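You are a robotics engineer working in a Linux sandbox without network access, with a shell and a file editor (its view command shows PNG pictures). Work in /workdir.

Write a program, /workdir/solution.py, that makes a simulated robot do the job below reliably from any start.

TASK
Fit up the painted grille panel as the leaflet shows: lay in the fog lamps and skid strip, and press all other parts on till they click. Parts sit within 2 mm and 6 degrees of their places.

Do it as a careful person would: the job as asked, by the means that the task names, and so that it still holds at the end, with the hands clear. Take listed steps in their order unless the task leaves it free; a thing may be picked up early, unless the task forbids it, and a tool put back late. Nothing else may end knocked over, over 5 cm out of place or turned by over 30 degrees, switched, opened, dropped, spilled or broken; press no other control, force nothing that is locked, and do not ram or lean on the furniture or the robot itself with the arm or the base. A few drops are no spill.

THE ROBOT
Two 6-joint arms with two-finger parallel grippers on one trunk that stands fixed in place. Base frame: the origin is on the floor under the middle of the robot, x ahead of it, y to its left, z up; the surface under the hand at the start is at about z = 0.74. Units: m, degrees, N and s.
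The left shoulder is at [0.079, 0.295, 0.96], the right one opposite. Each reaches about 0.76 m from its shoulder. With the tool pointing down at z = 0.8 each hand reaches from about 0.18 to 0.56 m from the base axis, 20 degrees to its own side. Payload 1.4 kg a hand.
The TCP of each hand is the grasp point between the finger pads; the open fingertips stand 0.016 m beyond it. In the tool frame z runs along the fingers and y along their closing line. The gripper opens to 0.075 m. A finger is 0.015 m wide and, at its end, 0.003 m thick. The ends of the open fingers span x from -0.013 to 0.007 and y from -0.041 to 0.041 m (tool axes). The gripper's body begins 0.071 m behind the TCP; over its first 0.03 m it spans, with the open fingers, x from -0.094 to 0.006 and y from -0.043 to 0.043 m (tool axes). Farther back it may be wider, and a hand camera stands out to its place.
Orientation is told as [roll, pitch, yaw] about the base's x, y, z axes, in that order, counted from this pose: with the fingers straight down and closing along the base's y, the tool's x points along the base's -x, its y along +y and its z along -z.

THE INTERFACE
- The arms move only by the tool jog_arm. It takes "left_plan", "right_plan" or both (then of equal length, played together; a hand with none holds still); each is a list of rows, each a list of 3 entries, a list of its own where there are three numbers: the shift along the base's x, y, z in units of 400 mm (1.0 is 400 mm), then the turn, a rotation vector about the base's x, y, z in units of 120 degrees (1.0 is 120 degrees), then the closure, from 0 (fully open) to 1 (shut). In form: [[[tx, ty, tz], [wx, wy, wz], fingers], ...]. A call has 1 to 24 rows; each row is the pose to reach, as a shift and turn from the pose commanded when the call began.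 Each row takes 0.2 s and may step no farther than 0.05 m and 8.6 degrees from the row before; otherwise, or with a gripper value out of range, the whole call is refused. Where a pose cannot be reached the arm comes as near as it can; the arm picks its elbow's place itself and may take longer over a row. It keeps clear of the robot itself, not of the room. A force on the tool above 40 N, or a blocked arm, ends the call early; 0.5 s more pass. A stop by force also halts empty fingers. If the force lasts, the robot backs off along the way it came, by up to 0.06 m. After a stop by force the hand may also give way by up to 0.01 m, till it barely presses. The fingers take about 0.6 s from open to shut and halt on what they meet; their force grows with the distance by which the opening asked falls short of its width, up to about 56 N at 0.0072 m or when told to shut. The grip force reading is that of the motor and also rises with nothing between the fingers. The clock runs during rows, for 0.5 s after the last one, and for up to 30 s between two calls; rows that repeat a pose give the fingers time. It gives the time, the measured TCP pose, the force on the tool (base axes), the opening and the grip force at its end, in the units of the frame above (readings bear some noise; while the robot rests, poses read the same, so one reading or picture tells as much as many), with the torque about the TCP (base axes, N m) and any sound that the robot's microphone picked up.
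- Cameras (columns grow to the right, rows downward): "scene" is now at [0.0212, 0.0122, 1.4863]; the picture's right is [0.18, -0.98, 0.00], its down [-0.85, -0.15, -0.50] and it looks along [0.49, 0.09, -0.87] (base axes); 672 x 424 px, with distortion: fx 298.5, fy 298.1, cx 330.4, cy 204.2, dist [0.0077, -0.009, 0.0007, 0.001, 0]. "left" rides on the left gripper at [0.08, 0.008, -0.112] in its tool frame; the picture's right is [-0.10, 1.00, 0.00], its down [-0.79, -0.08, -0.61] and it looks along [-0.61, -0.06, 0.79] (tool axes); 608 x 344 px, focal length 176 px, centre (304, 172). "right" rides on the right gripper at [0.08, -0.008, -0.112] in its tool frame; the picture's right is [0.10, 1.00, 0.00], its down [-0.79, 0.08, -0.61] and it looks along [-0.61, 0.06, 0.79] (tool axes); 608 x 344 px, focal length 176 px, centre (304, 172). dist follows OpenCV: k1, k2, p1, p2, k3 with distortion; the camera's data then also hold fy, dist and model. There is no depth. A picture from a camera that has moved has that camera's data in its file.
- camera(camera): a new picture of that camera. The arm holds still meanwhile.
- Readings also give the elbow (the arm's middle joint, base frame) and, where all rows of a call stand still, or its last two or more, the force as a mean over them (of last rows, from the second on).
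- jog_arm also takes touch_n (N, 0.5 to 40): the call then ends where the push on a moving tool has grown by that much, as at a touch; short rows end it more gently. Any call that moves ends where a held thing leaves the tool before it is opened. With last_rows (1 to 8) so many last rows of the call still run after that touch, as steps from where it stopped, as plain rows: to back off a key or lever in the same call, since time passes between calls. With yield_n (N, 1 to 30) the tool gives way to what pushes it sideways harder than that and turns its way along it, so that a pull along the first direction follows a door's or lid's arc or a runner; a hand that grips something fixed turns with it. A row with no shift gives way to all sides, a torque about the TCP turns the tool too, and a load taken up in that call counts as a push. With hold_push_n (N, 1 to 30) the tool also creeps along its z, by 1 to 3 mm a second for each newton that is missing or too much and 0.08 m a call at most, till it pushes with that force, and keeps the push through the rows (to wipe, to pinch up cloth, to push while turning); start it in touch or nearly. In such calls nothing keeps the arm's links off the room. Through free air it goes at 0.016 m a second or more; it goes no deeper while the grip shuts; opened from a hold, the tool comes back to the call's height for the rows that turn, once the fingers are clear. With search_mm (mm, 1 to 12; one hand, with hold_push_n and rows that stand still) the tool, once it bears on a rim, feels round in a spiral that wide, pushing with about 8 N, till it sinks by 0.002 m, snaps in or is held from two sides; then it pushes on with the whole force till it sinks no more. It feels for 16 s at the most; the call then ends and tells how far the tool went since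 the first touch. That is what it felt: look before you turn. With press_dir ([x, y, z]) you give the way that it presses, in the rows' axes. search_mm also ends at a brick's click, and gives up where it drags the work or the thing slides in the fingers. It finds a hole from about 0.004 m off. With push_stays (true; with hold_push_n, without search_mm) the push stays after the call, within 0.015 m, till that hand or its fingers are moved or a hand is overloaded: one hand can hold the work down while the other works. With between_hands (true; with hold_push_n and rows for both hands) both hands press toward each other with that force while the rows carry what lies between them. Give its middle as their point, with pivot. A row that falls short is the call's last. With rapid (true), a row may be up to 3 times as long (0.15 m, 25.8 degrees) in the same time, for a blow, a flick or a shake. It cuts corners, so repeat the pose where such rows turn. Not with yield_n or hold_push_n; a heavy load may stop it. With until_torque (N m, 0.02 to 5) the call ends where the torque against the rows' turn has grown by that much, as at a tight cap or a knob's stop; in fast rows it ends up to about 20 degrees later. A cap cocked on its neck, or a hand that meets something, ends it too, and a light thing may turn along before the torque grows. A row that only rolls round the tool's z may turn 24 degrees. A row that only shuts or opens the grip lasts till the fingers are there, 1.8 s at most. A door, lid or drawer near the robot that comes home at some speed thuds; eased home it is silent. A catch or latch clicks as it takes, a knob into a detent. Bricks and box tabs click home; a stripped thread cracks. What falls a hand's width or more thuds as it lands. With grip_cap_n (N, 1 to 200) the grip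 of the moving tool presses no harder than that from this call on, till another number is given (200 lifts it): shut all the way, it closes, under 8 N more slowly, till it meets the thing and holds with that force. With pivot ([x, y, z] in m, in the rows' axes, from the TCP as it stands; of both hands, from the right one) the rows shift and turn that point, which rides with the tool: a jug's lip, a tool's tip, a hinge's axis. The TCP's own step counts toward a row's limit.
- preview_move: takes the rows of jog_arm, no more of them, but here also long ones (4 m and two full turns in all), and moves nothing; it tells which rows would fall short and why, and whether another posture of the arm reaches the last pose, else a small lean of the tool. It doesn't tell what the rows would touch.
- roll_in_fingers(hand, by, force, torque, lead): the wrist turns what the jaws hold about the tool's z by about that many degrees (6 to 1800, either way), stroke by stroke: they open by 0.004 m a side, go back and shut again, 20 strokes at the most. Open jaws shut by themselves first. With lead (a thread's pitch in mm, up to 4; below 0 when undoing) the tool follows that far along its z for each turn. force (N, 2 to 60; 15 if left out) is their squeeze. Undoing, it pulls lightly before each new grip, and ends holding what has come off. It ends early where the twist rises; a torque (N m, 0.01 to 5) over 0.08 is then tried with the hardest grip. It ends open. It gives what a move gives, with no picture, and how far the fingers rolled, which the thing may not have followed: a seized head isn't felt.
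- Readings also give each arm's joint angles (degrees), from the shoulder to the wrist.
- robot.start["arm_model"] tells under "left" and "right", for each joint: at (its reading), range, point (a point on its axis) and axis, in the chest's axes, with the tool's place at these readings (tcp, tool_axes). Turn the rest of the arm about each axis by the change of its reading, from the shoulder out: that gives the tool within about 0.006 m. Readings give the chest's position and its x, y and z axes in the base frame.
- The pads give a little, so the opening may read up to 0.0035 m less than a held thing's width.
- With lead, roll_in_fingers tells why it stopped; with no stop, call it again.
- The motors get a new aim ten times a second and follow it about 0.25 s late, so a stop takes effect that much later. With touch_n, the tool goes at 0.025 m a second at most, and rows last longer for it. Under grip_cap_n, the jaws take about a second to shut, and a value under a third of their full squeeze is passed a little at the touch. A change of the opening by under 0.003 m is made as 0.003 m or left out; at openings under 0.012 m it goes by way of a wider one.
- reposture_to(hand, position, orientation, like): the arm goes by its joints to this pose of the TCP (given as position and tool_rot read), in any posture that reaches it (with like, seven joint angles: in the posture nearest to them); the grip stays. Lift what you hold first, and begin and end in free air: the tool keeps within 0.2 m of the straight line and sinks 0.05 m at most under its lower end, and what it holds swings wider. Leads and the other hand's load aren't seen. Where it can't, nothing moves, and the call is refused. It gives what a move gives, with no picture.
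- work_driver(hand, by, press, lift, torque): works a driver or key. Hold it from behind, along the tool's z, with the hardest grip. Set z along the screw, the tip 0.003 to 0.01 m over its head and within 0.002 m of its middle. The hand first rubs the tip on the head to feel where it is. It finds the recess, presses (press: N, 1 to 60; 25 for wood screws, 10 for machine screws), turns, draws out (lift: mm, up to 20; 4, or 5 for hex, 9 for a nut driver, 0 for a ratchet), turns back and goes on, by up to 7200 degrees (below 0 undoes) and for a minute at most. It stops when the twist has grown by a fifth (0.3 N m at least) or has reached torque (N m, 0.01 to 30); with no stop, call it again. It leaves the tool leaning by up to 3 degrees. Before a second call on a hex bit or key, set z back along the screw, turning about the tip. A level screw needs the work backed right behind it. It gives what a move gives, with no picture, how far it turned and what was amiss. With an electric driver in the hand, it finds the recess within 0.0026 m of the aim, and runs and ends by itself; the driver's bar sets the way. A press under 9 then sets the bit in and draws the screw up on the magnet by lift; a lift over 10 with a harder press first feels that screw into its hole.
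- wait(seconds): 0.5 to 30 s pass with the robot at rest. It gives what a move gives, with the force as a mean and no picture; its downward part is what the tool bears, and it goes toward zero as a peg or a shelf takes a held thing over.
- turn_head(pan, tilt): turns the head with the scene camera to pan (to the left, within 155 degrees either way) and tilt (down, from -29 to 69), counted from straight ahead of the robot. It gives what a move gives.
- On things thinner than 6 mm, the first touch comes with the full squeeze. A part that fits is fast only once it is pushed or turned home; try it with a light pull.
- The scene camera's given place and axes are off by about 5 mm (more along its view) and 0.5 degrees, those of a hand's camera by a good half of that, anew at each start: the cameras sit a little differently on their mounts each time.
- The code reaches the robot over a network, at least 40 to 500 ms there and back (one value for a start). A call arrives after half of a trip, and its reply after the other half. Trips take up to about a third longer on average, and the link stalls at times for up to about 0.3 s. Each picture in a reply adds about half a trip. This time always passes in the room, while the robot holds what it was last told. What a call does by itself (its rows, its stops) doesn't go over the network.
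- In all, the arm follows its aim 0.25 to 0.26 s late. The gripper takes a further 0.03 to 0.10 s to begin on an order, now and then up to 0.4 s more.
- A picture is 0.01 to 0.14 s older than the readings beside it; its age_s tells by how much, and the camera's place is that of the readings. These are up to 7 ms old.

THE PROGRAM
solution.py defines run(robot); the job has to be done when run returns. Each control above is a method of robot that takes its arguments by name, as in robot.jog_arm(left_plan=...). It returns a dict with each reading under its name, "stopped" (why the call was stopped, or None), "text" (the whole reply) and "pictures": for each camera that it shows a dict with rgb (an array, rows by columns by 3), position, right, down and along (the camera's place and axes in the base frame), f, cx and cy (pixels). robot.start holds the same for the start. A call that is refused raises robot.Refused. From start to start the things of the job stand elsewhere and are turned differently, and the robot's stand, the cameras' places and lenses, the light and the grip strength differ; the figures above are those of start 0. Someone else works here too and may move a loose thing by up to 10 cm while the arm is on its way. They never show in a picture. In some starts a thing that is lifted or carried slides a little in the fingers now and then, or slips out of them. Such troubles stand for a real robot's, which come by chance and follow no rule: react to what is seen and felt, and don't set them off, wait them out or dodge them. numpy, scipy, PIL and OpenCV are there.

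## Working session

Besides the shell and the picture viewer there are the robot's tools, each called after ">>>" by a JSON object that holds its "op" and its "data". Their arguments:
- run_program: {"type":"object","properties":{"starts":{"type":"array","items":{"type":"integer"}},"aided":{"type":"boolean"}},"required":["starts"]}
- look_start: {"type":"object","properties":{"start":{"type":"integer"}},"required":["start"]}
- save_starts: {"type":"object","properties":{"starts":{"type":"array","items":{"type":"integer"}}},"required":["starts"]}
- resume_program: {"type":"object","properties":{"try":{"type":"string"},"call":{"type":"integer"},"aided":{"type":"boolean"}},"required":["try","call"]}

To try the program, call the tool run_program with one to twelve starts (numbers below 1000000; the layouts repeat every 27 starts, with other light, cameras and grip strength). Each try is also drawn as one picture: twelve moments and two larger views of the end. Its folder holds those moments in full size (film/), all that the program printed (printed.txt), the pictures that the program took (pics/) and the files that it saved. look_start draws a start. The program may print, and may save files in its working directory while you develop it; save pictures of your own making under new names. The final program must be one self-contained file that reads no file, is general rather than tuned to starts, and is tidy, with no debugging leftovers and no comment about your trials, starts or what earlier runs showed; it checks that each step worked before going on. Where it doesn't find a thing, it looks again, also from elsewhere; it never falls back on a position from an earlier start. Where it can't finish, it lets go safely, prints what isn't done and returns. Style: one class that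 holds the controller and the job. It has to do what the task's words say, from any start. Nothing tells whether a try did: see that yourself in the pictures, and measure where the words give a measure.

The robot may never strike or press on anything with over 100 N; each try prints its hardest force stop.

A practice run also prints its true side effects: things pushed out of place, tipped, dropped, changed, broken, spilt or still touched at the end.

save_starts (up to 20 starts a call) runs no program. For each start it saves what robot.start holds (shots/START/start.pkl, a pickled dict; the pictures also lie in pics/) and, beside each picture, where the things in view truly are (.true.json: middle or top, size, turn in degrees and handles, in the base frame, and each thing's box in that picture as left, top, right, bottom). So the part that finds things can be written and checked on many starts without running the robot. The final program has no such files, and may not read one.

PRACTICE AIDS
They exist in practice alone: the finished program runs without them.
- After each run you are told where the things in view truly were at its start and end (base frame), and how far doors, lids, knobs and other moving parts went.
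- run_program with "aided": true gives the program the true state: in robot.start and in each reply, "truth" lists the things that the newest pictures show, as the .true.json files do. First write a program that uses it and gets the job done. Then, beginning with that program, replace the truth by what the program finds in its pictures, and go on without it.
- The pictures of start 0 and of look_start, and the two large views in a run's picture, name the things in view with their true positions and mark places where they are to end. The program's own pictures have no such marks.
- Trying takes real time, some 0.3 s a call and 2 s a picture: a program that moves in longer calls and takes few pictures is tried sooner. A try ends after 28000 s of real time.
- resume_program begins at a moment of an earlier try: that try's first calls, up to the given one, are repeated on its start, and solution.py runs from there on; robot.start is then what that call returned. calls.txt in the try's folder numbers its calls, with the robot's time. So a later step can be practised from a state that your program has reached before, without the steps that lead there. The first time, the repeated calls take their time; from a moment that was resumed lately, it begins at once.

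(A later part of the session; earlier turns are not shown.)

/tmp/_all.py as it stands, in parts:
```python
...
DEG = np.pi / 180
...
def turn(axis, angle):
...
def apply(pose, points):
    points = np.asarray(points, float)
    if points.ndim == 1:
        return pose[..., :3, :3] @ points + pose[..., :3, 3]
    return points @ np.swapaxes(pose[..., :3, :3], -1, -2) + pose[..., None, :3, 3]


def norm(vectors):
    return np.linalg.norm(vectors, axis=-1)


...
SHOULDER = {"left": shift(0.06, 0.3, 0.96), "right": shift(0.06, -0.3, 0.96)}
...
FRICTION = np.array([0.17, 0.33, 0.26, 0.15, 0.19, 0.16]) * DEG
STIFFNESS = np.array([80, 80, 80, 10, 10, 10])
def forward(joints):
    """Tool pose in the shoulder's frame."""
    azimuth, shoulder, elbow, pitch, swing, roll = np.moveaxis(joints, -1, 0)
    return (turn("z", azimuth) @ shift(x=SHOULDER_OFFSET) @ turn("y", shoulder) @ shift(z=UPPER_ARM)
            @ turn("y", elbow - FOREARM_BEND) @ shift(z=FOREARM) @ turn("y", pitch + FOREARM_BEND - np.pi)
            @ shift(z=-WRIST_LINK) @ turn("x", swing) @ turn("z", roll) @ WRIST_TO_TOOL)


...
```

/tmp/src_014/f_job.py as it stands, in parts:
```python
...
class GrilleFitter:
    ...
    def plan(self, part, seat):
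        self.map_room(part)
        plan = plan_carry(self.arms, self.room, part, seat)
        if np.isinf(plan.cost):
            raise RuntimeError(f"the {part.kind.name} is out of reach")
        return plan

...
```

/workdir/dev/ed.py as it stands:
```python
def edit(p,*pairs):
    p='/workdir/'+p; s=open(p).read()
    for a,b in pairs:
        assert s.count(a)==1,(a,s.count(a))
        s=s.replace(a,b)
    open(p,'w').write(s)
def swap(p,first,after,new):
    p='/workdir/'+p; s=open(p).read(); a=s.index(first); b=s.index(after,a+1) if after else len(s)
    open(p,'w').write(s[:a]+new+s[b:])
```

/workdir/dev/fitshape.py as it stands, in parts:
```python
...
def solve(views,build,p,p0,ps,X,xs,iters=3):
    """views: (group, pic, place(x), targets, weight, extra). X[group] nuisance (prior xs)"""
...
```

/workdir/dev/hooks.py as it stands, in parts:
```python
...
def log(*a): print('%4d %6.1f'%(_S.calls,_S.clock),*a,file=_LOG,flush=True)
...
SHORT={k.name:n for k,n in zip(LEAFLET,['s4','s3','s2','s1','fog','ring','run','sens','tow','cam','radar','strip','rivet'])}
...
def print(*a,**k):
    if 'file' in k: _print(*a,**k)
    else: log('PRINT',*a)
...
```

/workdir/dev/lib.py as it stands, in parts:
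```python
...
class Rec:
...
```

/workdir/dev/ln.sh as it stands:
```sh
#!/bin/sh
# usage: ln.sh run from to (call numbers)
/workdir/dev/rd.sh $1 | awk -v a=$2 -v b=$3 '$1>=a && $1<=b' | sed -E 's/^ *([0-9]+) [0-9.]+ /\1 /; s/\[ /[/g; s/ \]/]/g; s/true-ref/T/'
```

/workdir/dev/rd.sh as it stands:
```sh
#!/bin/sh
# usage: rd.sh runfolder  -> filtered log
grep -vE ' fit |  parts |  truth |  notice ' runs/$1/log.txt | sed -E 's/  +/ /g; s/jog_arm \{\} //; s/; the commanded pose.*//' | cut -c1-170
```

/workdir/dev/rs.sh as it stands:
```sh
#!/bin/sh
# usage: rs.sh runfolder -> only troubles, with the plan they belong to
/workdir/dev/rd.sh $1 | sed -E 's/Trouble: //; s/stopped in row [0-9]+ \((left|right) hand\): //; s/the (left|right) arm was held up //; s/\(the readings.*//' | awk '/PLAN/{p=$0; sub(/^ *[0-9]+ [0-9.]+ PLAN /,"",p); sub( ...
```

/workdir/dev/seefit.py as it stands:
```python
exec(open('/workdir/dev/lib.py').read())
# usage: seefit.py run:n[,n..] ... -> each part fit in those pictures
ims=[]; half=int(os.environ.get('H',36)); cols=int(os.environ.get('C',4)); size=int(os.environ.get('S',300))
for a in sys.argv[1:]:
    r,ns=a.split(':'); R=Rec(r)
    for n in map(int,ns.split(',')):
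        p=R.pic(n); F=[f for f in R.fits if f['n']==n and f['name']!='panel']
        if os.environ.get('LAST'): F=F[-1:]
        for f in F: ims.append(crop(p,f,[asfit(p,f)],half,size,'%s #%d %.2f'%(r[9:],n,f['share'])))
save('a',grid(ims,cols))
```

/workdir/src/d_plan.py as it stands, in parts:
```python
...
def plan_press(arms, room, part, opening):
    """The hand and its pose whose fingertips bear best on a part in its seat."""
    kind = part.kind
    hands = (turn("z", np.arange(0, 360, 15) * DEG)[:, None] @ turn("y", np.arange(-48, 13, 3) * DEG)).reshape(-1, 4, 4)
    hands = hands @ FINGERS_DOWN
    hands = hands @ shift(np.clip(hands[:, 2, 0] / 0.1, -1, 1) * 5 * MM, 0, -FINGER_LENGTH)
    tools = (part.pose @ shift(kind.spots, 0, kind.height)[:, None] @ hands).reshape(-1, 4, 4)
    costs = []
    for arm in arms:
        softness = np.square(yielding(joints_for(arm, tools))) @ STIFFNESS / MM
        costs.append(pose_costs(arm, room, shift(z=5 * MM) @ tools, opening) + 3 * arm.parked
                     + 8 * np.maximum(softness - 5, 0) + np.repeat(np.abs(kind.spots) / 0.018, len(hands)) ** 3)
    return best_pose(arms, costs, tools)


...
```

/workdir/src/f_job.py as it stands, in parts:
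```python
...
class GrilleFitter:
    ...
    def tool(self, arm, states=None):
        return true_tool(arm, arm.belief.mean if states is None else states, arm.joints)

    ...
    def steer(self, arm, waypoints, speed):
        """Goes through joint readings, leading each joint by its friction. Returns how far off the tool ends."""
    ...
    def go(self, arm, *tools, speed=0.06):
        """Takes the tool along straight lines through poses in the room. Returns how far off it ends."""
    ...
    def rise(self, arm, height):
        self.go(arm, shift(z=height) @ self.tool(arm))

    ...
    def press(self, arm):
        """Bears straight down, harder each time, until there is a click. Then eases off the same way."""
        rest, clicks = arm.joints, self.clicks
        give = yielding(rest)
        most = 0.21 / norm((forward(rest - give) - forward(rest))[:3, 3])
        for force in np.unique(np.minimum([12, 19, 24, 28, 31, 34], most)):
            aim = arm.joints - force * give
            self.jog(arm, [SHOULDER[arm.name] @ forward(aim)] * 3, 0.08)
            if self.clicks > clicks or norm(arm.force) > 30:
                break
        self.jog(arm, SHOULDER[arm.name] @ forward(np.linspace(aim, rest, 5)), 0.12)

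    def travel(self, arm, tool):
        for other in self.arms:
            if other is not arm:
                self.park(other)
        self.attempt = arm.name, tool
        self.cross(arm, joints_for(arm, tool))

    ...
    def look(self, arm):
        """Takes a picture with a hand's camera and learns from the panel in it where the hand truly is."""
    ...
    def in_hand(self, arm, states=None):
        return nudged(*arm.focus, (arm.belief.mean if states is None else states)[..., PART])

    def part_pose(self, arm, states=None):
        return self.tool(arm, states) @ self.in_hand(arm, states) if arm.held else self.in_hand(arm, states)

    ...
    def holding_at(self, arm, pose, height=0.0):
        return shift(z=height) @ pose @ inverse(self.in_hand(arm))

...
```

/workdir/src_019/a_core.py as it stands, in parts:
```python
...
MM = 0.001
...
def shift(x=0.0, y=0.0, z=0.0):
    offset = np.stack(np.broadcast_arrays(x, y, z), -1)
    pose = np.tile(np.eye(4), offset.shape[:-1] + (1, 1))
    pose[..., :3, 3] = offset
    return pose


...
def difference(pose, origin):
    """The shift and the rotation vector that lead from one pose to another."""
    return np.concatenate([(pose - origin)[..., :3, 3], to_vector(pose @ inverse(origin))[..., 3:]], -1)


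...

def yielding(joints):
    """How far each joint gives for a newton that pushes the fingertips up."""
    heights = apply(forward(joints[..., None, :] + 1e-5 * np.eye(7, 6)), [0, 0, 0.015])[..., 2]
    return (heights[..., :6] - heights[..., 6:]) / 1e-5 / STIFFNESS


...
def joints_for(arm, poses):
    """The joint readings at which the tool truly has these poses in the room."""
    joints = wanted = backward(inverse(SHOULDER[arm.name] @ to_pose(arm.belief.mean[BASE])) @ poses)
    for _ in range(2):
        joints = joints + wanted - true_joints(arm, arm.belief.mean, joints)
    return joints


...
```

```bash
cd /workdir && cat > dev/fric.py <<'EOF'
exec(open('/workdir/dev/lib.py').read())
np.set_printoptions(precision=2,suppress=True,linewidth=200,floatmode='fixed')
for d in sorted(glob.glob('/workdir/runs/%s'%sys.argv[1])):
    R=Rec(d.split('/')[-1])
    for arm in SHOULDER:
        S=[r for r in R.R if r['what']=='steer' and r['arm']==arm and r['by'][-1]=='cross']
        if len(S)<15: continue
        L=np.array([(r['c']-r['w'][-1])/FRICTION for r in S]); E=np.array([r['c']-r['q'] for r in S])/DEG
        F=[];sd=[];B=[]
        for j in range(6):
            A=np.column_stack([L[:,j],np.ones(len(L))]); x=np.linalg.lstsq(A,E[:,j],rcond=None)[0]; F.append(x[0]); B.append(x[1]); sd.append(1.48*np.median(abs(E[:,j]-A@x)))
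        print(d[-2:],arm[0],len(S),'F',np.array(F),'sd',np.array(sd))
EOF
OMP_NUM_THREADS=1 timeout 500 python3 dev/fric.py '020_*'
```

```text
54 l 64 F [0.19 0.33 0.15 0.16 0.21 0.18] sd [0.15 0.22 0.28 0.29 0.17 0.14]
54 r 52 F [0.12 0.30 0.05 0.17 0.20 0.13] sd [0.13 0.30 0.46 0.43 0.18 0.19]
57 l 88 F [0.16 0.36 0.11 0.20 0.19 0.24] sd [0.12 0.31 0.45 0.36 0.18 0.24]
57 r 67 F [0.10 0.34 0.01 0.20 0.17 0.22] sd [0.18 0.33 0.59 0.38 0.13 0.20]
58 l 35 F [0.22 0.32 0.39 0.14 0.16 0.25] sd [0.16 0.33 0.42 0.33 0.18 0.12]
58 r 68 F [0.18 0.36 0.26 0.16 0.22 0.22] sd [0.11 0.20 0.40 0.35 0.16 0.20]
62 l 97 F [0.20 0.33 0.20 0.16 0.17 0.22] sd [0.16 0.29 0.29 0.25 0.14 0.25]
62 r 106 F [0.16 0.33 0.15 0.10 0.18 0.16] sd [0.15 0.25 0.44 0.30 0.14 0.16]
63 l 70 F [0.17 0.37 0.21 0.21 0.19 0.26] sd [0.13 0.27 0.41 0.39 0.21 0.15]
63 r 45 F [0.13 0.34 0.30 0.11 0.20 0.23] sd [0.16 0.29 0.58 0.35 0.11 0.27]
65 l 69 F [0.11 0.35 0.12 0.11 0.18 0.28] sd [0.13 0.28 0.31 0.27 0.14 0.21]
65 r 43 F [ 0.19  0.50 -0.04  0.23  0.23  0.21] sd [0.15 0.35 0.60 0.41 0.19 0.19]
66 l 63 F [0.16 0.35 0.05 0.11 0.15 0.19] sd [0.13 0.28 0.35 0.30 0.13 0.18]
66 r 74 F [0.16 0.33 0.21 0.21 0.22 0.22] sd [0.14 0.26 0.40 0.33 0.18 0.17]
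68 l 59 F [0.14 0.37 0.12 0.20 0.15 0.18] sd [0.13 0.25 0.40 0.44 0.13 0.16]
68 r 68 F [0.17 0.33 0.33 0.28 0.21 0.21] sd [0.14 0.26 0.39 0.39 0.14 0.23]
70 l 77 F [0.13 0.28 0.10 0.07 0.18 0.20] sd [0.17 0.23 0.49 0.34 0.18 0.21]
70 r 73 F [0.18 0.32 0.11 0.12 0.19 0.22] sd [0.20 0.33 0.36 0.26 0.13 0.23]
76 l 26 F [0.20 0.42 0.19 0.19 0.19 0.20] sd [0.20 0.38 0.72 0.48 0.14 0.30]
76 r 37 F [0.13 0.33 0.23 0.21 0.15 0.15] sd [0.12 0.29 0.36 0.28 0.11 0.24]
78 l 95 F [0.19 0.34 0.23 0.26 0.17 0.16] sd [0.13 0.30 0.38 0.35 0.19 0.17]
78 r 61 F [ 0.11  0.33 -0.04 -0.02  0.15  0.23] sd [0.10 0.21 0.40 0.44 0.14 0.14]
80 l 44 F [0.14 0.41 0.28 0.16 0.19 0.14] sd [0.10 0.26 0.38 0.40 0.13 0.16]
80 r 40 F [0.16 0.24 0.15 0.26 0.21 0.19] sd [0.14 0.32 0.41 0.36 0.18 0.21]
```

```bash
cd /workdir && cat > dev/dipq.py <<'EOF'
exec(open('/workdir/dev/lib.py').read())
np.set_printoptions(precision=2,suppress=True,linewidth=200,floatmode='fixed',sign=' ')
R=Rec(sys.argv[1]); a,b=map(int,sys.argv[2:4]); ref=None
for r in R.R:
    if r['what']=='steer' and a<=r['call']<=b:
        w=r['w'][-1].astype(float); P=lambda q:apply(forward(q),[0,0,.02])*1e3
        if ref is None: ref=r['q']; print('q',(ref/DEG).round())
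        Z=turn('z',-ref[0])[:3,:3]; f=lambda q:np.array2string(Z@(P(q)-P(ref)),precision=1)
        print(r['call'],r['by'][-2][:4],'want',f(w),'cmd',f(r['c']),'got',f(r['q']),'c-q',(r['c']-r['q'])/DEG,'F',np.array2string(Z@r['F'],precision=0))
EOF
OMP_NUM_THREADS=1 timeout 500 python3 dev/dipq.py 020_start70 386 416
```

```text
q [-20.00  56.00  59.00  63.00   0.00 -72.00]
386 trav want [-0.3 -0.7 -0.4] cmd [-1.7 -2.7 -4.3] got [ 0.0  0.0  0.0] c-q [-0.37  0.21  0.62 -0.45  0.11  0.03] F [-0.  0.  0.]
388 inse want [  0.1  -2.4 -12.0] cmd [ -1.6  -3.5 -15.7] got [ -0.3  -0.3 -10.6] c-q [-0.47  0.52  0.25 -0.31  0.22  0.10] F [ 0. -0.  0.]
390 dip want [ -0.4  -3.3 -30.3] cmd [ -2.3  -4.1 -33.9] got [ -1.0  -0.6 -18.5] c-q [ 0.05  1.03  1.43 -2.22 -1.25 -0.35] F [ 4.  0.  6.]
392 dip want [  0.5  -4.0 -30.6] cmd [ -1.5  -3.8 -34.5] got [  0.6  -3.1 -18.3] c-q [-0.07  1.24  1.45 -2.25 -0.03 -0.02] F [-0. -1.  5.]
394 dip want [  0.1  -2.2 -30.8] cmd [ -1.8  -1.9 -34.6] got [  0.0  -2.7 -18.5] c-q [ 0.10  1.26  1.40 -2.28 -0.00  0.03] F [ 3.  0.  8.]
396 dip want [ -0.7  -1.1 -30.9] cmd [ -2.8  -0.3 -34.7] got [ -1.5  -0.6 -17.7] c-q [ 0.10  1.19  1.69 -2.72 -0.18 -0.15] F [-1.  0.  3.]
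398 dip want [  0.6  -4.3 -31.0] cmd [ -1.2  -6.2 -34.9] got [  1.9  -3.7 -18.0] c-q [ 0.04  1.47  1.01 -1.62 -0.90 -0.22] F [ 1. -1.  6.]
400 dip want [ -0.6  -3.4 -30.9] cmd [ -2.6  -2.9 -34.8] got [  0.6  -2.7 -18.2] c-q [-0.02  1.43  1.18 -1.83 -0.03 -0.01] F [ 1.  0.  7.]
402 dip want [ -1.4  -4.1 -31.0] cmd [ -3.3  -5.0 -34.7] got [ -2.0  -3.8 -17.6] c-q [-0.12  1.30  1.56 -2.61 -0.05 -0.00] F [ 1. -1.  5.]
404 dip want [  0.6  -5.6 -31.0] cmd [ -1.2  -7.4 -34.9] got [  1.3  -5.5 -18.1] c-q [-0.21  1.47  1.14 -1.92 -0.07 -0.04] F [ 1. -1.  6.]
406 dip want [ -1.8  -3.1 -30.9] cmd [ -3.7  -2.5 -34.7] got [ -1.6  -3.1 -18.1] c-q [ 0.28  1.28  1.39 -2.23 -0.55 -0.30] F [-0. -1.  7.]
408 dip want [ -0.2  -6.3 -31.1] cmd [ -2.2  -7.6 -35.0] got [  1.2  -6.8 -18.3] c-q [-0.05  1.31  1.42 -1.97 -0.13  0.01] F [ 2.  0.  7.]
410 dip want [ -0.9  -3.5 -31.1] cmd [ -2.8  -2.9 -34.9] got [ -1.6  -5.1 -18.5] c-q [ 0.39  1.02  1.87 -2.80 -0.38 -0.54] F [ 3. -3.  8.]
412 dip want [ -2.5  -1.5 -31.3] cmd [ -4.4  -0.9 -35.2] got [ -3.7   0.6 -17.9] c-q [ 0.03  1.05  1.99 -3.09 -0.58 -0.26] F [ 2. -1.  8.]
414 dip want [  0.8  -6.3 -31.0] cmd [ -1.2  -8.4 -34.9] got [  1.8  -6.0 -18.6] c-q [-0.13  1.46  1.00 -1.66 -0.40  0.01] F [-0. -0.  8.]
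416 dip want [ -1.8  -2.9 -31.3] cmd [ -3.7  -2.4 -35.1] got [ -0.3  -3.6 -18.3] c-q [ 0.26  1.69  0.71 -1.39 -0.31 -0.06] F [ 3.  0.  7.]
```

```bash
cd /workdir && f(){ dev/ln.sh $1 $2 $3 | grep -E ' at \[|PLAN|picked|Trouble|inserted' | sed -E 's/^[0-9]+ #[0-9]+ at //; s/ Fz [-0-9]+//; s/ yaw /y/; s/ tilt /t/' | cut -c1-110 | awk '/PLAN|picked|Trouble|inserted/{printf "\n%s\n",$0; next}{printf "%s | ",$0}' | grep -v '^$'; }; f 020_start62 515 600; f 020_start66 725 810; f 020_start68 470 560
```

```text
521 PLAN radar right cost 4 at [444. -409.5] [0 -20 74] -> [0 -20 92] w24 seat #127 T [4. -0.5 -0.5]y-106t0
533 picked #130 gap 23.0 grip [-0.7 0. -0.8 0. -0. 0.] T [4.5 4.9 0.4]y-107t0
[-1.4 1.7 21.1 0.3 0.4 -0.1] T [0.7 2.4 21.5]y-88t0 | [-0.7 0.9 11.4 0.2 0.3 -0.1] T [1.7 3.4 11.5]y-88t0 | [-0.4 -0.6 7.1 0.1 -0. -0.2] T [3.7 3.4 7.5]y-88t1 | [0. -1.2 7.1 0. -0.1 -0.1] T [3.7 4.4 7.5]y-88t1 | [-0.7 -0.8 7.2 -0. -0. 0.2] T [3.7 3.4 7.5]y-87t1 | [1.8 -0.7 7.1 -0.2 -0.4 0.2] T [3.7 6.4 7.5]y-87t1 | [2.6 -0.8 7. -0.2 -0.4 0.] T [3.7 6.4 7.5]y-88t1 | [-0.9 2.5 7.6 0.1 -0.1 0.1] T [0.7 3.4 8.5]y-88t1 | [1.1 0.3 6.9 0. -0.3 0.2] T [2.7 5.4 7.5]y-87t1 | [1.5 0.8 7. -0.1 -0.3 0.1] T [1.7 5.4 7.5]y-87t1 | [-2. 4. 7.6 0.4 0.2 0.3] T [-1.3 2.4 8.5]y-87t1 | [3.2 -0.9 7.1 0.1 -0.2 0.2] T [3.7 7.4 7.5]y-87t1 | [1. 0.7 6.9 -0.3 -0.4 0.5] T [1.7 5.4 7.5]y-87t2 | [0.9 0.8 6.9 -0.1 -0.2 0.3] T [1.7 5.4 7.5]y-87t1 | [2.6 0.1 6.9 -0.2 -0.4 0.2] T [2.7 6.4 7.5]y-87t2 | [-2.3 4.5 7.7 -0.1 -0.2 0.5] T [-1.3 1.4 8.5]y-87t1 | 
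566 PRINT Trouble: the radar cover doesn't go in.
[-524.4 -9.3 -4.5 0. -0.2 -19.8]  | 
576 PLAN radar right cost 5 at [445.5 -412.5] [0 -20 -19] -> [0 -20 2] w46 seat #148 T [2.5 1.5 0.5]y-108t0
586 picked #151 gap 45.1 grip [-2.7 0.1 0.5 0.1 -0.9 -0.3] T [1.7 0.8 -0.5]y-107t0
[-1.3 1.6 19.5 -0.2 0.3 0.] T [2.7 -0.6 20.5]y-88t1 | [1.4 -0.3 12. -0.4 -0.1 0.] T [1.7 -2.6 12.5]y-88t2 | [-0.8 1.7 0.4 0.4 0.2 0.] T [3.7 -0.6 1.5]y-88t1 | 
594 inserted radar
728 PLAN radar right cost 5 at [474. -285.] [0 -24 15] -> [0 -24 96] w24 seat #169 T [2. -7. 0.5]y18t0
741 picked #172 gap 22.5 grip [-1. -0.1 0.2 0.1 -0.5 0.2] T [1.6 -6.3 0.3]y18t0
[-0.1 0.2 24.2 -0.1 -0.3 0.] T [7.1 -7.2 25.5]y96t0 | [-0.5 -0.2 11.1 -0. 0.1 -0.1] T [8.1 -8.2 11.5]y96t1 | [1.4 -0.9 6.1 -0.2 -0.3 0.] T [8.1 -6.2 7.5]y96t1 | [0.6 -0.8 6.8 -0.2 -0. -0.] T [8.1 -7.2 7.5]y96t1 | [-0.3 0.1 6.7 -0.1 0.2 -0.2] T [7.1 -8.2 7.5]y96t1 | [-0.9 0.5 6.8 -0.2 0. 0.4] T [7.1 -8.2 7.5]y96t1 | [2.3 -1.6 6.8 -0.3 -0.4 -0.2] T [9.1 -5.2 7.5]y96t0 | [-0.4 0.8 6.9 -0.4 -0.5 0.2] T [7.1 -8.2 7.5]y96t0 | [0.3 0.4 6.8 -0.2 -0.3 0.] T [7.1 -7.2 7.5]y96t0 | [1.2 1.5 6.9 -0.3 -0.4 0.2] T [6.1 -6.2 8.5]y96t0 | [-3.9 5.2 7. -0.2 -0.2 0.5] T [3.1 -12.2 8.5]y96t0 | [0.2 1.7 6.9 -0.2 -0.3 0.1] T [6.1 -7.2 8.5]y96t0 | [-3.4 4.2 6.9 -0.2 -0.2 0.4] T [4.1 -11.2 8.5]y96t0 | [-4.4 2.9 6.9 -0.2 -0.2 0.4] T [5.1 -12.2 8.5]y96t0 | [-2.3 2.3 6.9 -0.2 -0.3 -0.2] T [5.1 -10.2 8.5]y96t0 | [-5.8 5.2 6.9 -0.2 -0.2 0.4] T [3.1 -14.2 8.5]y96t0 | 
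774 PRINT Trouble: the radar cover doesn't go in.
[-444.1 -73. -6.3 0. -0.1 -77.6]  | 
784 PLAN radar right cost 6 at [475.5 -286.5] [0 -24 -72] -> [0 -24 6] w46 seat #190 T [1.5 -6.5 0.5]y18t0
795 picked #193 gap 44.7 grip [-0.4 -0. -0.1 0.1 -0.7 -0.3] T [2.2 -4.5 -0.4]y18t0
[0.9 0.4 24.5 0.1 -0. 0.1] T [7.1 -6.2 24.5]y95t0 | [0.9 0.3 12.1 0. -0.1 0.1] T [7.1 -6.2 12.5]y95t1 | [-0.7 1.7 6.8 0.2 0. 0.1] T [8.1 -5.2 7.5]y95t0 | [-0.2 1.4 0.8 0.2 0.1 0.1] T [8.1 -5.2 1.5]y95t0 | 
805 inserted radar
472 PLAN tow right cost 13 at [655.5 -102.] [0 -36 5] -> [0 -36 80] w31 seat #113 T [0.5 0. -0.5]y175t0
489 picked #116 gap 29.6 grip [-5.8 -0.1 -2.6 0.2 -1.2 -0.2] T [3. -0.2 -0.3]y176t0
[-2.8 -1.6 24.6 0.1 0.3 -0.5] T [1.1 -1.8 24.5]y-109t1 | [-2.2 -1. 12.3 0.1 0.4 0.] T [0.1 -0.8 12.5]y-109t1 | [0.1 0.9 7.6 0.1 -0.1 0.1] T [-0.9 2.2 7.5]y-109t0 | [0.3 0.1 7.5 0.3 -0.1 -0.1] T [-0.9 2.2 7.5]y-109t1 | [-0.9 0.5 6.5 0.4 0.1 -0.4] T [-0.9 1.2 6.5]y-109t1 | [0.5 0. 7.8 0.3 -0. 0.1] T [0.1 2.2 7.5]y-109t1 | [7.9 -5.1 8. -0.9 -1.1 0.1] T [6.1 8.2 8.5]y-108t1 | [3.3 -0.2 7.8 -0.3 -1. 0.5] T [0.1 4.2 7.5]y-108t1 | [0.7 0.5 7.8 0.2 -0.4 0.2] T [-0.9 2.2 7.5]y-108t1 | [-0.8 0.5 6.7 -0. -0.1 -0.3] T [-0.9 1.2 6.5]y-109t0 | [-1.2 0.2 6.1 -0.3 -0.4 0.2] T [-0.9 0.2 6.5]y-108t0 | [7. -3.4 7.9 -1. -1. -0.1] T [4.1 8.2 8.5]y-109t1 | [1.9 2.5 7.9 -0.6 -0.7 0.2] T [-2.9 4.2 8.5]y-108t0 | [-1.2 -0.4 6. -0.5 -0.8 -0.4] T [0.1 0.2 6.5]y-109t1 | [4.4 1. 7.9 -1.1 -1. -0.2] T [-0.9 6.2 8.5]y-109t1 | [-3.2 4.6 7.9 -0.5 -0.9 0.] T [-5.9 -0.8 8.5]y-109t1 | 
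521 PRINT Trouble: the towing eye cover doesn't go in.
[-15. -203.3 -5.8 -0.1 0.6 -75.2]  | 
531 PLAN tow right cost 18 at [658.5 -103.5] [0 -36 -6] -> [0 -36 -55] w31 seat #134 T [0.5 1.5 0.5]y176t0
549 picked #136 gap 30.0 grip [-3.7 0. -2.2 0. 0. 0.] T [3.4 -0.4 1.]y176t0
[4.3 2.2 24.1 0.5 0. -0.1] T [5.1 -4.8 25.5]y127t0 | [1.8 -0.4 13.3 0. -0. -0.1] T [2.1 -3.8 14.5]y127t0 | [-1.1 1.1 5.9 0.3 -0.3 0.1] T [1.1 -0.8 7.5]y127t0 | [-1.5 0.4 5.2 0.2 -0.1 0.4] T [0.1 0.2 6.5]y127t0 | [0.3 -0.1 6.9 0. -0. -0.1] T [1.1 -2.8 7.5]y127t0 | 
```

```bash
cd /workdir && cat > /tmp/t.py <<'EOF'
exec(open('/workdir/dev/lib.py').read())
np.set_printoptions(precision=1,suppress=True,linewidth=200,floatmode='fixed',sign=' ')
for run,a,b in (('020_start62',539,565),('020_start68',494,520)):
  R=Rec(run); first=True
  for r in R.R:
    if r['what']=='steer' and a<=r['call']<=b:
        q=r['q']; P=apply(forward(q+1e-5*np.eye(7,6)),[0,0,.025]); J=((P[:6]-P[6])/1e-5).T
        C=J@np.diag(1/STIFFNESS)@J.T
        if first: print(run,'C mm/N',(C*1e3).tolist() and (C*1e3).round(1).tolist(),'Kz',np.linalg.inv(C)[2]/100); first=False
        w=r['w'][-1].astype(float); d=J@(w-q); F=np.linalg.solve(C,d)
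        print(r['call'],'d',d*1e3,'F',F,'ratio %.2f'%(norm(F[:2])/-F[2]),end=' | ' if r['call']%4<2 else '\n')
EOF
OMP_NUM_THREADS=1 timeout 500 python3 /tmp/t.py;  C=4 python3 dev/seefit.py 020_start62:128,129 020_start66:170,171
```

```text
020_start62 C mm/N [[8.4, 0.4, 2.4], [0.4, 7.8, 3.2], [2.4, 3.2, 5.3]] Kz [-0.8 -1.2  3.0]
539 d [ -0.3   1.0 -11.1] F [ 0.9  1.5 -3.4] ratio 0.51
541 d [  0.3   0.2 -11.8] F [ 1.0  1.4 -3.5] ratio 0.49 | 543 d [ -1.0   1.2 -12.1] F [ 0.9  1.6 -3.7] ratio 0.50
545 d [ -1.4  -0.7 -12.2] F [ 0.8  1.3 -3.4] ratio 0.45 | 547 d [ -1.2  -0.1 -12.0] F [ 0.8  1.4 -3.4] ratio 0.47
549 d [ -0.0   0.2 -12.6] F [ 1.0  1.6 -3.8] ratio 0.49 | 551 d [ -0.1   0.1 -11.8] F [ 0.9  1.4 -3.5] ratio 0.49
553 d [ -1.2   0.5 -12.5] F [ 0.8  1.6 -3.7] ratio 0.48 | 555 d [  0.4   2.3 -12.2] F [ 1.1  1.9 -4.0] ratio 0.54
557 d [ -0.8  -0.2 -12.3] F [ 0.9  1.4 -3.5] ratio 0.47 | 559 d [ -1.9  -0.9 -11.9] F [ 0.7  1.2 -3.3] ratio 0.43
561 d [ -1.1  -0.5 -12.3] F [ 0.8  1.4 -3.5] ratio 0.46 | 563 d [ -1.6  -0.7 -12.0] F [ 0.7  1.3 -3.4] ratio 0.44
565 d [ -0.8   0.8 -12.4] F [ 0.9  1.7 -3.8] ratio 0.50 | 020_start68 C mm/N [[8.9, 0.3, 3.3], [0.3, 5.7, 2.8], [3.3, 2.8, 4.5]] Kz [-1.8 -2.3  5.0]
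494 d [  0.2   0.3 -12.0] F [ 2.2  2.9 -6.1] ratio 0.60
496 d [  0.5   1.0 -12.7] F [ 2.4  3.3 -6.6] ratio 0.62 | 498 d [  0.0   1.8 -11.9] F [ 2.3  3.3 -6.3] ratio 0.63
500 d [  0.3   0.5 -13.2] F [ 2.4  3.2 -6.6] ratio 0.60 | 502 d [ -5.0  -2.9 -14.2] F [ 1.5  2.1 -5.3] ratio 0.48
504 d [ -3.2  -2.0 -13.7] F [ 1.8  2.4 -5.7] ratio 0.53 | 506 d [  0.1  -0.5 -13.4] F [ 2.4  3.0 -6.5] ratio 0.58
508 d [ -1.1   1.0 -12.1] F [ 2.1  3.1 -6.1] ratio 0.61 | 510 d [ -2.4   0.2 -11.5] F [ 1.7  2.6 -5.4] ratio 0.58
512 d [ -5.6  -3.2 -14.0] F [ 1.3  1.9 -5.1] ratio 0.46 | 514 d [ -4.3  -1.5 -13.9] F [ 1.7  2.6 -5.9] ratio 0.53
516 d [ -4.1  -1.6 -12.1] F [ 1.4  2.1 -5.0] ratio 0.51 | 518 d [ -5.6  -2.7 -13.7] F [ 1.4  2.1 -5.2] ratio 0.48
520 d [ -3.9  -1.5 -13.7] F [ 1.8  2.6 -6.0] ratio 0.53 | 
```

View /workdir/v/a.png

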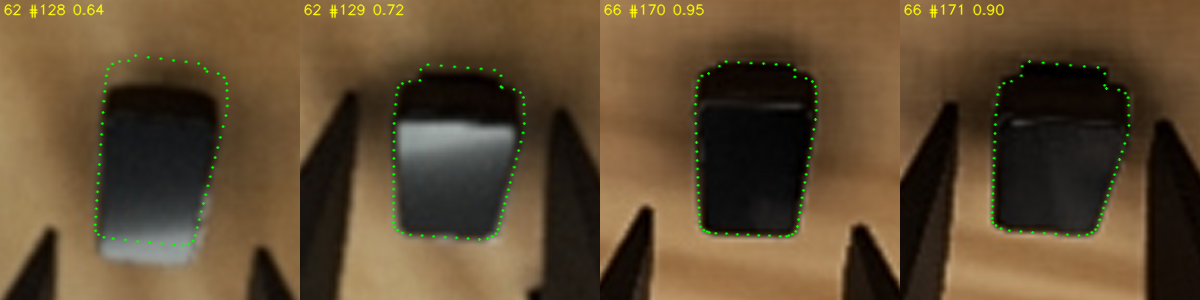

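```bash
cd /workdir && cat > /tmp/e.py <<'EOF'
exec(open('/workdir/dev/ed.py').read())
edit('src/a_core.py',('''    """How far each joint gives for a newton that pushes the fingertips up."""
    heights = apply(forward(joints[..., None, :] + 1e-5 * np.eye(7, 6)), [0, 0, 0.015])[..., 2]
    return (heights[..., :6] - heights[..., 6:]) / 1e-5 / STIFFNESS
''','''    """How far each joint gives for a newton that pushes a point of the tool along x, along y and up."""
    places = apply(forward(joints[..., None, :] + 1e-5 * np.eye(7, 6)), point).swapaxes(-1, -2)
    return (places[..., :6] - places[..., 6:]) / 1e-5 / STIFFNESS
'''),("def yielding(joints):","def yielding(joints, point=(0, 0, 0.015)):"))
edit('src/d_plan.py',("yielding(joints_for(arm, tools)))","yielding(joints_for(arm, tools))[:, 2])"))
edit('src/f_job.py',("give = yielding(rest)\n","give = yielding(rest)[2]\n"))
EOF
python3 /tmp/e.py; cat > dev/e21.py <<'EOF'
CAP=3400
def trial(j,arm,pose,N,r,over):
    kind=arm.held.kind
    heights=kind.stub+np.array([4,3,-over])*MM
    lift=max(heights[0]-difference(j.part_pose(arm),pose)[2],0)
    j.go(arm,shift(z=lift)@j.tool(arm),*[j.holding_at(arm,pose,h) for h in heights],speed=0.035)
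    land=difference(j.part_pose(arm),j.END)
    if N:
        rim=joints_for(arm,j.holding_at(arm,pose,kind.stub-2*MM)); k=np.arange(22)
        R=r*np.interp(k,[0,17,19,21],[0.4,1,1,0]); F=N*np.column_stack([R*np.cos(k),R*np.sin(k),-np.ones(22)]); F[-2:,2]=-4; F[0]*=.5
        j.steer(arm,rim+(F if r else F[-3:])@yielding(rim,j.in_hand(arm)[:3,3]),0.2)
    j.look(arm)
    return land,difference(j.part_pose(arm),j.END)
def body(j):
    ins=j.insert; done=[]; rng=np.random.default_rng(1)
    def insert(plan):
        arm,kind=plan.arm,plan.part.kind; nm=SHORT[kind.name]
        if done.count(nm)<dict(s3=1,s1=1,fog=0,ring=1,run=2,sens=1,tow=1,cam=1,radar=1,rivet=1).get(nm,0):
            done.append(nm); j.END=plan.end; clicks=j.clicks
            j.travel(arm,j.holding_at(arm,plan.end,kind.stub+0.016)); j.look(arm)
            for t in range(32):
                N,r,over=[(0,0,13),(3,0,3),(3,.55,3),(1.2,1.1,3)][t%4]
                a=rng.uniform(0,7); d=[0,1.5,3,4.5][t//4%4]*MM
                land,e=trial(j,arm,shift(d*np.cos(a),d*np.sin(a))@plan.end,N,r,over)
                log('TRIAL',nm,'ABCD'[t%4],'%.1f %.1f %.1f %.1f %.1f %.1f %.1f %.1f %.1f'%(d/MM,*land[:3]/MM,*e[:3]/MM,kind.stub/MM,arm.force[2]))
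                if j.clicks>clicks: return
            j.rise(arm,.025)
        return ins(plan)
    j.insert=insert
    j.run()
EOF
dev/build.sh dev/e21.py
```

```text
1725 solution.py
```

>>> {"op": "run_program", "data": {"starts": [62,68,58], "aided": true}}

```text
start 62: the program ran to its end; ended at 3247 s after 1574 calls; force stops 0; side effects: none; picture: runs/021_start62/film.png
truly, at the start (base frame, m): fog lamp middle [0.621, 0.369, 0.758], turned -78.0 degrees; fog lamp middle [0.254, 0.357, 0.758], turned -122.0 degrees; skid strip middle [0.456, -0.488, 0.746], turned 7.0 degrees; longest chrome slat middle [0.229, 0.141, 0.747], turned -91.0 degrees; long chrome slat middle [0.332, -0.073, 0.747], turned 95.0 degrees; short chrome slat middle [0.23, -0.089, 0.747], turned -89.0 degrees; shortest chrome slat middle [0.42, 0.351, 0.747], turned 32.0 degrees; lamp ring middle [0.542, 0.554, 0.749], turned 129.0 degrees; lamp ring middle [0.432, 0.492, 0.749], turned -26.0 degrees; running lamp middle [0.548, 0.348, 0.749], turned 85.0 degrees; running lamp middle [0.327, 0.14, 0.749], turned -67.0 degrees; parking sensor middle [0.592, -0.201, 0.75], turned 95.0 degrees; parking sensor middle [0.675, -0.314, 0.75], turned -44.0 degrees; radar cover middle [0.448, -0.41, 0.748], turned -106.0 degrees; front camera middle [0.274, -0.101, 0.751], turned 131.0 degrees; towing eye cover middle [0.249, -0.38, 0.748], turned -111.0 degrees
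truly, at the end (base frame, m): fog lamp middle [0.475, -0.136, 0.776], turned -96.0 degrees; fog lamp middle [0.462, 0.237, 0.776], turned 98.0 degrees; skid strip middle [0.38, 0.048, 0.777], turned 92.0 degrees; longest chrome slat middle [0.54, 0.053, 0.779], turned -88.0 degrees; long chrome slat middle [0.512, 0.052, 0.779], turned 92.0 degrees; short chrome slat middle [0.484, 0.051, 0.779], turned -88.0 degrees; shortest chrome slat middle [0.456, 0.05, 0.779], turned -88.0 degrees; lamp ring middle [0.475, -0.135, 0.783], turned 109.0 degrees; lamp ring middle [0.462, 0.236, 0.783], turned -144.0 degrees; running lamp middle [0.528, 0.241, 0.776], turned 92.0 degrees; running lamp middle [0.541, -0.135, 0.776], turned -88.0 degrees; parking sensor middle [0.437, -0.075, 0.772], turned 179.0 degrees; parking sensor middle [0.428, 0.173, 0.772], turned 10.0 degrees; radar cover middle [0.416, 0.109, 0.775], turned -88.0 degrees; front camera middle [0.418, 0.049, 0.775], turned 92.0 degrees; towing eye cover middle [0.421, -0.011, 0.775], turned -31.0 degrees

start 68: the program ran to its end; ended at 3618 s after 1584 calls; force stops 0; side effects: none; picture: runs/021_start68/film.png
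truly, at the start (base frame, m): fog lamp middle [0.443, 0.326, 0.758], turned 138.0 degrees; fog lamp middle [0.551, 0.454, 0.758], turned -140.0 degrees; skid strip middle [0.631, -0.465, 0.746], turned 161.0 degrees; longest chrome slat middle [0.295, 0.138, 0.747], turned -79.0 degrees; long chrome slat middle [0.25, 0.101, 0.747], turned -84.0 degrees; short chrome slat middle [0.332, -0.158, 0.747], turned -102.0 degrees; shortest chrome slat middle [0.343, 0.225, 0.747], turned 84.0 degrees; lamp ring middle [0.434, 0.489, 0.749], turned -122.0 degrees; lamp ring middle [0.342, 0.401, 0.749], turned -131.0 degrees; running lamp middle [0.595, 0.352, 0.749], turned 0.0 degrees; running lamp middle [0.237, 0.371, 0.749], turned -98.0 degrees; parking sensor middle [0.622, -0.302, 0.75], turned 60.0 degrees; parking sensor middle [0.378, -0.478, 0.75], turned -41.0 degrees; radar cover middle [0.47, -0.288, 0.748], turned 145.0 degrees; front camera middle [0.704, -0.202, 0.751], turned -66.0 degrees; towing eye cover middle [0.656, -0.102, 0.748], turned 175.0 degrees
truly, at the end (base frame, m): fog lamp middle [0.514, -0.176, 0.776], turned -33.0 degrees; fog lamp middle [0.479, 0.194, 0.776], turned 98.0 degrees; skid strip middle [0.409, 0.001, 0.777], turned -84.0 degrees; longest chrome slat middle [0.568, 0.016, 0.779], turned -84.0 degrees; long chrome slat middle [0.54, 0.014, 0.779], turned -84.0 degrees; short chrome slat middle [0.512, 0.011, 0.779], turned 95.0 degrees; shortest chrome slat middle [0.484, 0.008, 0.779], turned 95.0 degrees; lamp ring middle [0.479, 0.194, 0.783], turned -72.0 degrees; lamp ring middle [0.514, -0.176, 0.783], turned -134.0 degrees; running lamp middle [0.544, 0.203, 0.776], turned -85.0 degrees; parking sensor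 middle [0.449, 0.129, 0.772], turned 143.0 degrees; parking sensor middle [0.472, -0.118, 0.772], turned -165.0 degrees; radar cover middle [0.441, 0.064, 0.775], turned 96.0 degrees; front camera middle [0.447, 0.005, 0.775], turned 95.0 degrees; towing eye cover middle [0.452, -0.055, 0.775], turned -94.0 degrees; push rivet middle [0.263, -0.036, 0.746], turned 127.0 degrees

start 58: the program ran to its end; ended at 3330 s after 1651 calls; force stops 0; side effects: none; picture: runs/021_start58/film.png
truly, at the start (base frame, m): fog lamp middle [0.375, 0.346, 0.758], turned 104.0 degrees; fog lamp middle [0.435, 0.473, 0.758], turned 109.0 degrees; skid strip middle [0.429, -0.492, 0.746], turned -102.0 degrees; longest chrome slat middle [0.282, 0.115, 0.747], turned 85.0 degrees; long chrome slat middle [0.292, -0.155, 0.747], turned -97.0 degrees; short chrome slat middle [0.34, -0.094, 0.747], turned 90.0 degrees; shortest chrome slat middle [0.361, 0.267, 0.747], turned -4.0 degrees; lamp ring middle [0.511, 0.296, 0.749], turned -24.0 degrees; lamp ring middle [0.693, 0.375, 0.749], turned -39.0 degrees; running lamp middle [0.659, 0.238, 0.749], turned -63.0 degrees; running lamp middle [0.337, 0.458, 0.749], turned -136.0 degrees; parking sensor middle [0.611, -0.261, 0.75], turned 107.0 degrees; parking sensor middle [0.555, -0.467, 0.75], turned 83.0 degrees; radar cover middle [0.459, -0.295, 0.748], turned 48.0 degrees; front camera middle [0.596, -0.146, 0.751], turned -178.0 degrees; towing eye cover middle [0.575, -0.31, 0.748], turned -157.0 degrees
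truly, at the end (base frame, m): fog lamp middle [0.473, -0.194, 0.776], turned 10.0 degrees; fog lamp middle [0.508, 0.176, 0.776], turned -122.0 degrees; skid strip middle [0.403, 0.0, 0.777], turned -96.0 degrees; longest chrome slat middle [0.562, -0.016, 0.779], turned 85.0 degrees; long chrome slat middle [0.534, -0.013, 0.779], turned -95.0 degrees; short chrome slat middle [0.507, -0.01, 0.779], turned 85.0 degrees; shortest chrome slat middle [0.479, -0.008, 0.779], turned -95.0 degrees; lamp ring middle [0.508, 0.176, 0.783], turned -148.0 degrees; lamp ring middle [0.473, -0.194, 0.783], turned -103.0 degrees; running lamp middle [0.539, -0.202, 0.776], turned 84.0 degrees; running lamp middle [0.574, 0.172, 0.776], turned -95.0 degrees; parking sensor middle [0.466, 0.118, 0.772], turned 155.0 degrees; parking sensor middle [0.443, -0.129, 0.772], turned -45.0 degrees; radar cover middle [0.446, 0.055, 0.775], turned 85.0 degrees; front camera middle [0.441, -0.004, 0.775], turned 85.0 degrees; towing eye cover middle [0.435, -0.064, 0.775], turned -131.0 degrees
```

```bash
cd /workdir && cat > dev/trials.py <<'EOF'
import glob,sys,numpy as np,collections
T=collections.defaultdict(list)
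for d in sorted(glob.glob('/workdir/runs/%s_*'%sys.argv[1])):
    for l in open(d+'/log.txt'):
        if 'TRIAL' in l:
            p=l.split(); v=list(map(float,p[5:])); lat=np.hypot(v[4],v[5])
            T[p[3],p[4]].append((v[0],v[6]<v[7]*(.5 if p[3] in('rivet','sens','tow','ring') else .4) and lat<6.5,lat,v[6]/v[7]))
for k in dict.fromkeys(k for k,_ in T):
    s='%-6s'%k
    for m in 'ABCDEF':
        if (k,m) in T:
            A=np.array(T[k,m]); s+=' | %s '%m+' '.join('%d'%A[A[:,0]==d,1].sum() for d in np.unique(A[:,0]))+' /%d lat %4.1f'%((A[:,0]==0).sum(),A[:,2].max())
    print(s)
EOF
python3 dev/trials.py 021; for s in 58 62 68; do dev/rs.sh 021_start$s | cut -c1-160; done
```

```text
s3     | A 2 2 3 1 /6 lat  5.3 | B 4 2 0 0 /6 lat  5.7 | C 5 4 5 4 /6 lat  8.2 | D 4 5 5 3 /6 lat 13.5
s1     | A 6 6 2 1 /6 lat  4.9 | B 6 3 1 0 /6 lat  5.9 | C 6 5 3 1 /6 lat  9.3 | D 6 6 4 0 /6 lat 12.3
ring   | A 5 4 4 1 /6 lat  5.2 | B 6 6 2 0 /6 lat  6.5 | C 6 6 6 5 /6 lat  5.4 | D 6 6 6 4 /6 lat  6.6
run    | A 7 7 3 1 /11 lat  6.4 | B 8 4 2 2 /11 lat  5.7 | C 8 7 6 0 /10 lat 10.5 | D 10 7 5 2 /10 lat 10.4
sens   | A 4 4 2 0 /6 lat  4.5 | B 5 4 2 1 /6 lat  5.9 | C 6 6 4 3 /6 lat  5.3 | D 6 6 6 4 /6 lat  5.8
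tow    | A 3 3 2 0 /5 lat  8.8 | B 3 2 0 0 /5 lat  5.4 | C 5 2 4 1 /5 lat  8.8 | D 4 3 3 0 /5 lat  9.0
cam    | A 3 3 3 2 /6 lat 11.9 | B 1 2 0 0 /6 lat  7.3 | C 4 3 0 0 /6 lat  6.1 | D 1 1 1 0 /6 lat  7.6
radar  | A 1 2 0 0 /6 lat  5.9 | B 2 2 0 0 /6 lat  4.0 | C 4 4 2 0 /6 lat  9.4 | D 4 2 4 0 /6 lat 10.5
rivet  | A 2 1 1 0 /4 lat  8.0 | B 3 2 0 0 /4 lat  6.2 | C 4 4 3 0 /4 lat  7.7 | D 4 3 1 0 /4 lat  6.6
1651 3330.0 END fitted 20 clicks 17 fails 0 real 3306 cpu 112
1224 2527.0 the radar cover doesn't go in. <at #387> radar right cost 4 at [ 445.5 -412.5] [ 0 -20 76] -> [ 0 -20 92] w24 seat #335
1477 3056.5 the fingers missed the push rivet. <sight #457> rivet right cost 29 at [ 421.5 -328.2] [ 0 23 -1] -> [ 0 -52 17] w16 seat #455 
1574 3246.5 END fitted 20 clicks 17 fails 2 real 3220 cpu 112
 207 490.1 (the held thing left the tool <picked #66> s2 left cost 5 at [ 331.5 -156. ] [ 0 -16 -102] -> [ 0 -16 -85] w12 seat #63
 665 1554.6 the fingers missed the running lamp. <sight #197> run left cost 4 at [597. 351.] [ 0 -16 1] -> [ 0 -16 -85] w16 seat #195
 904 2104.6 (out of reach). <picked #250> run right cost 8 at [330. 43.5] [ 0 8 99] -> [ 0 8 -85] w16 seat #247
1584 3617.7 END fitted 16 clicks 13 fails 3 real 3400 cpu 123
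```

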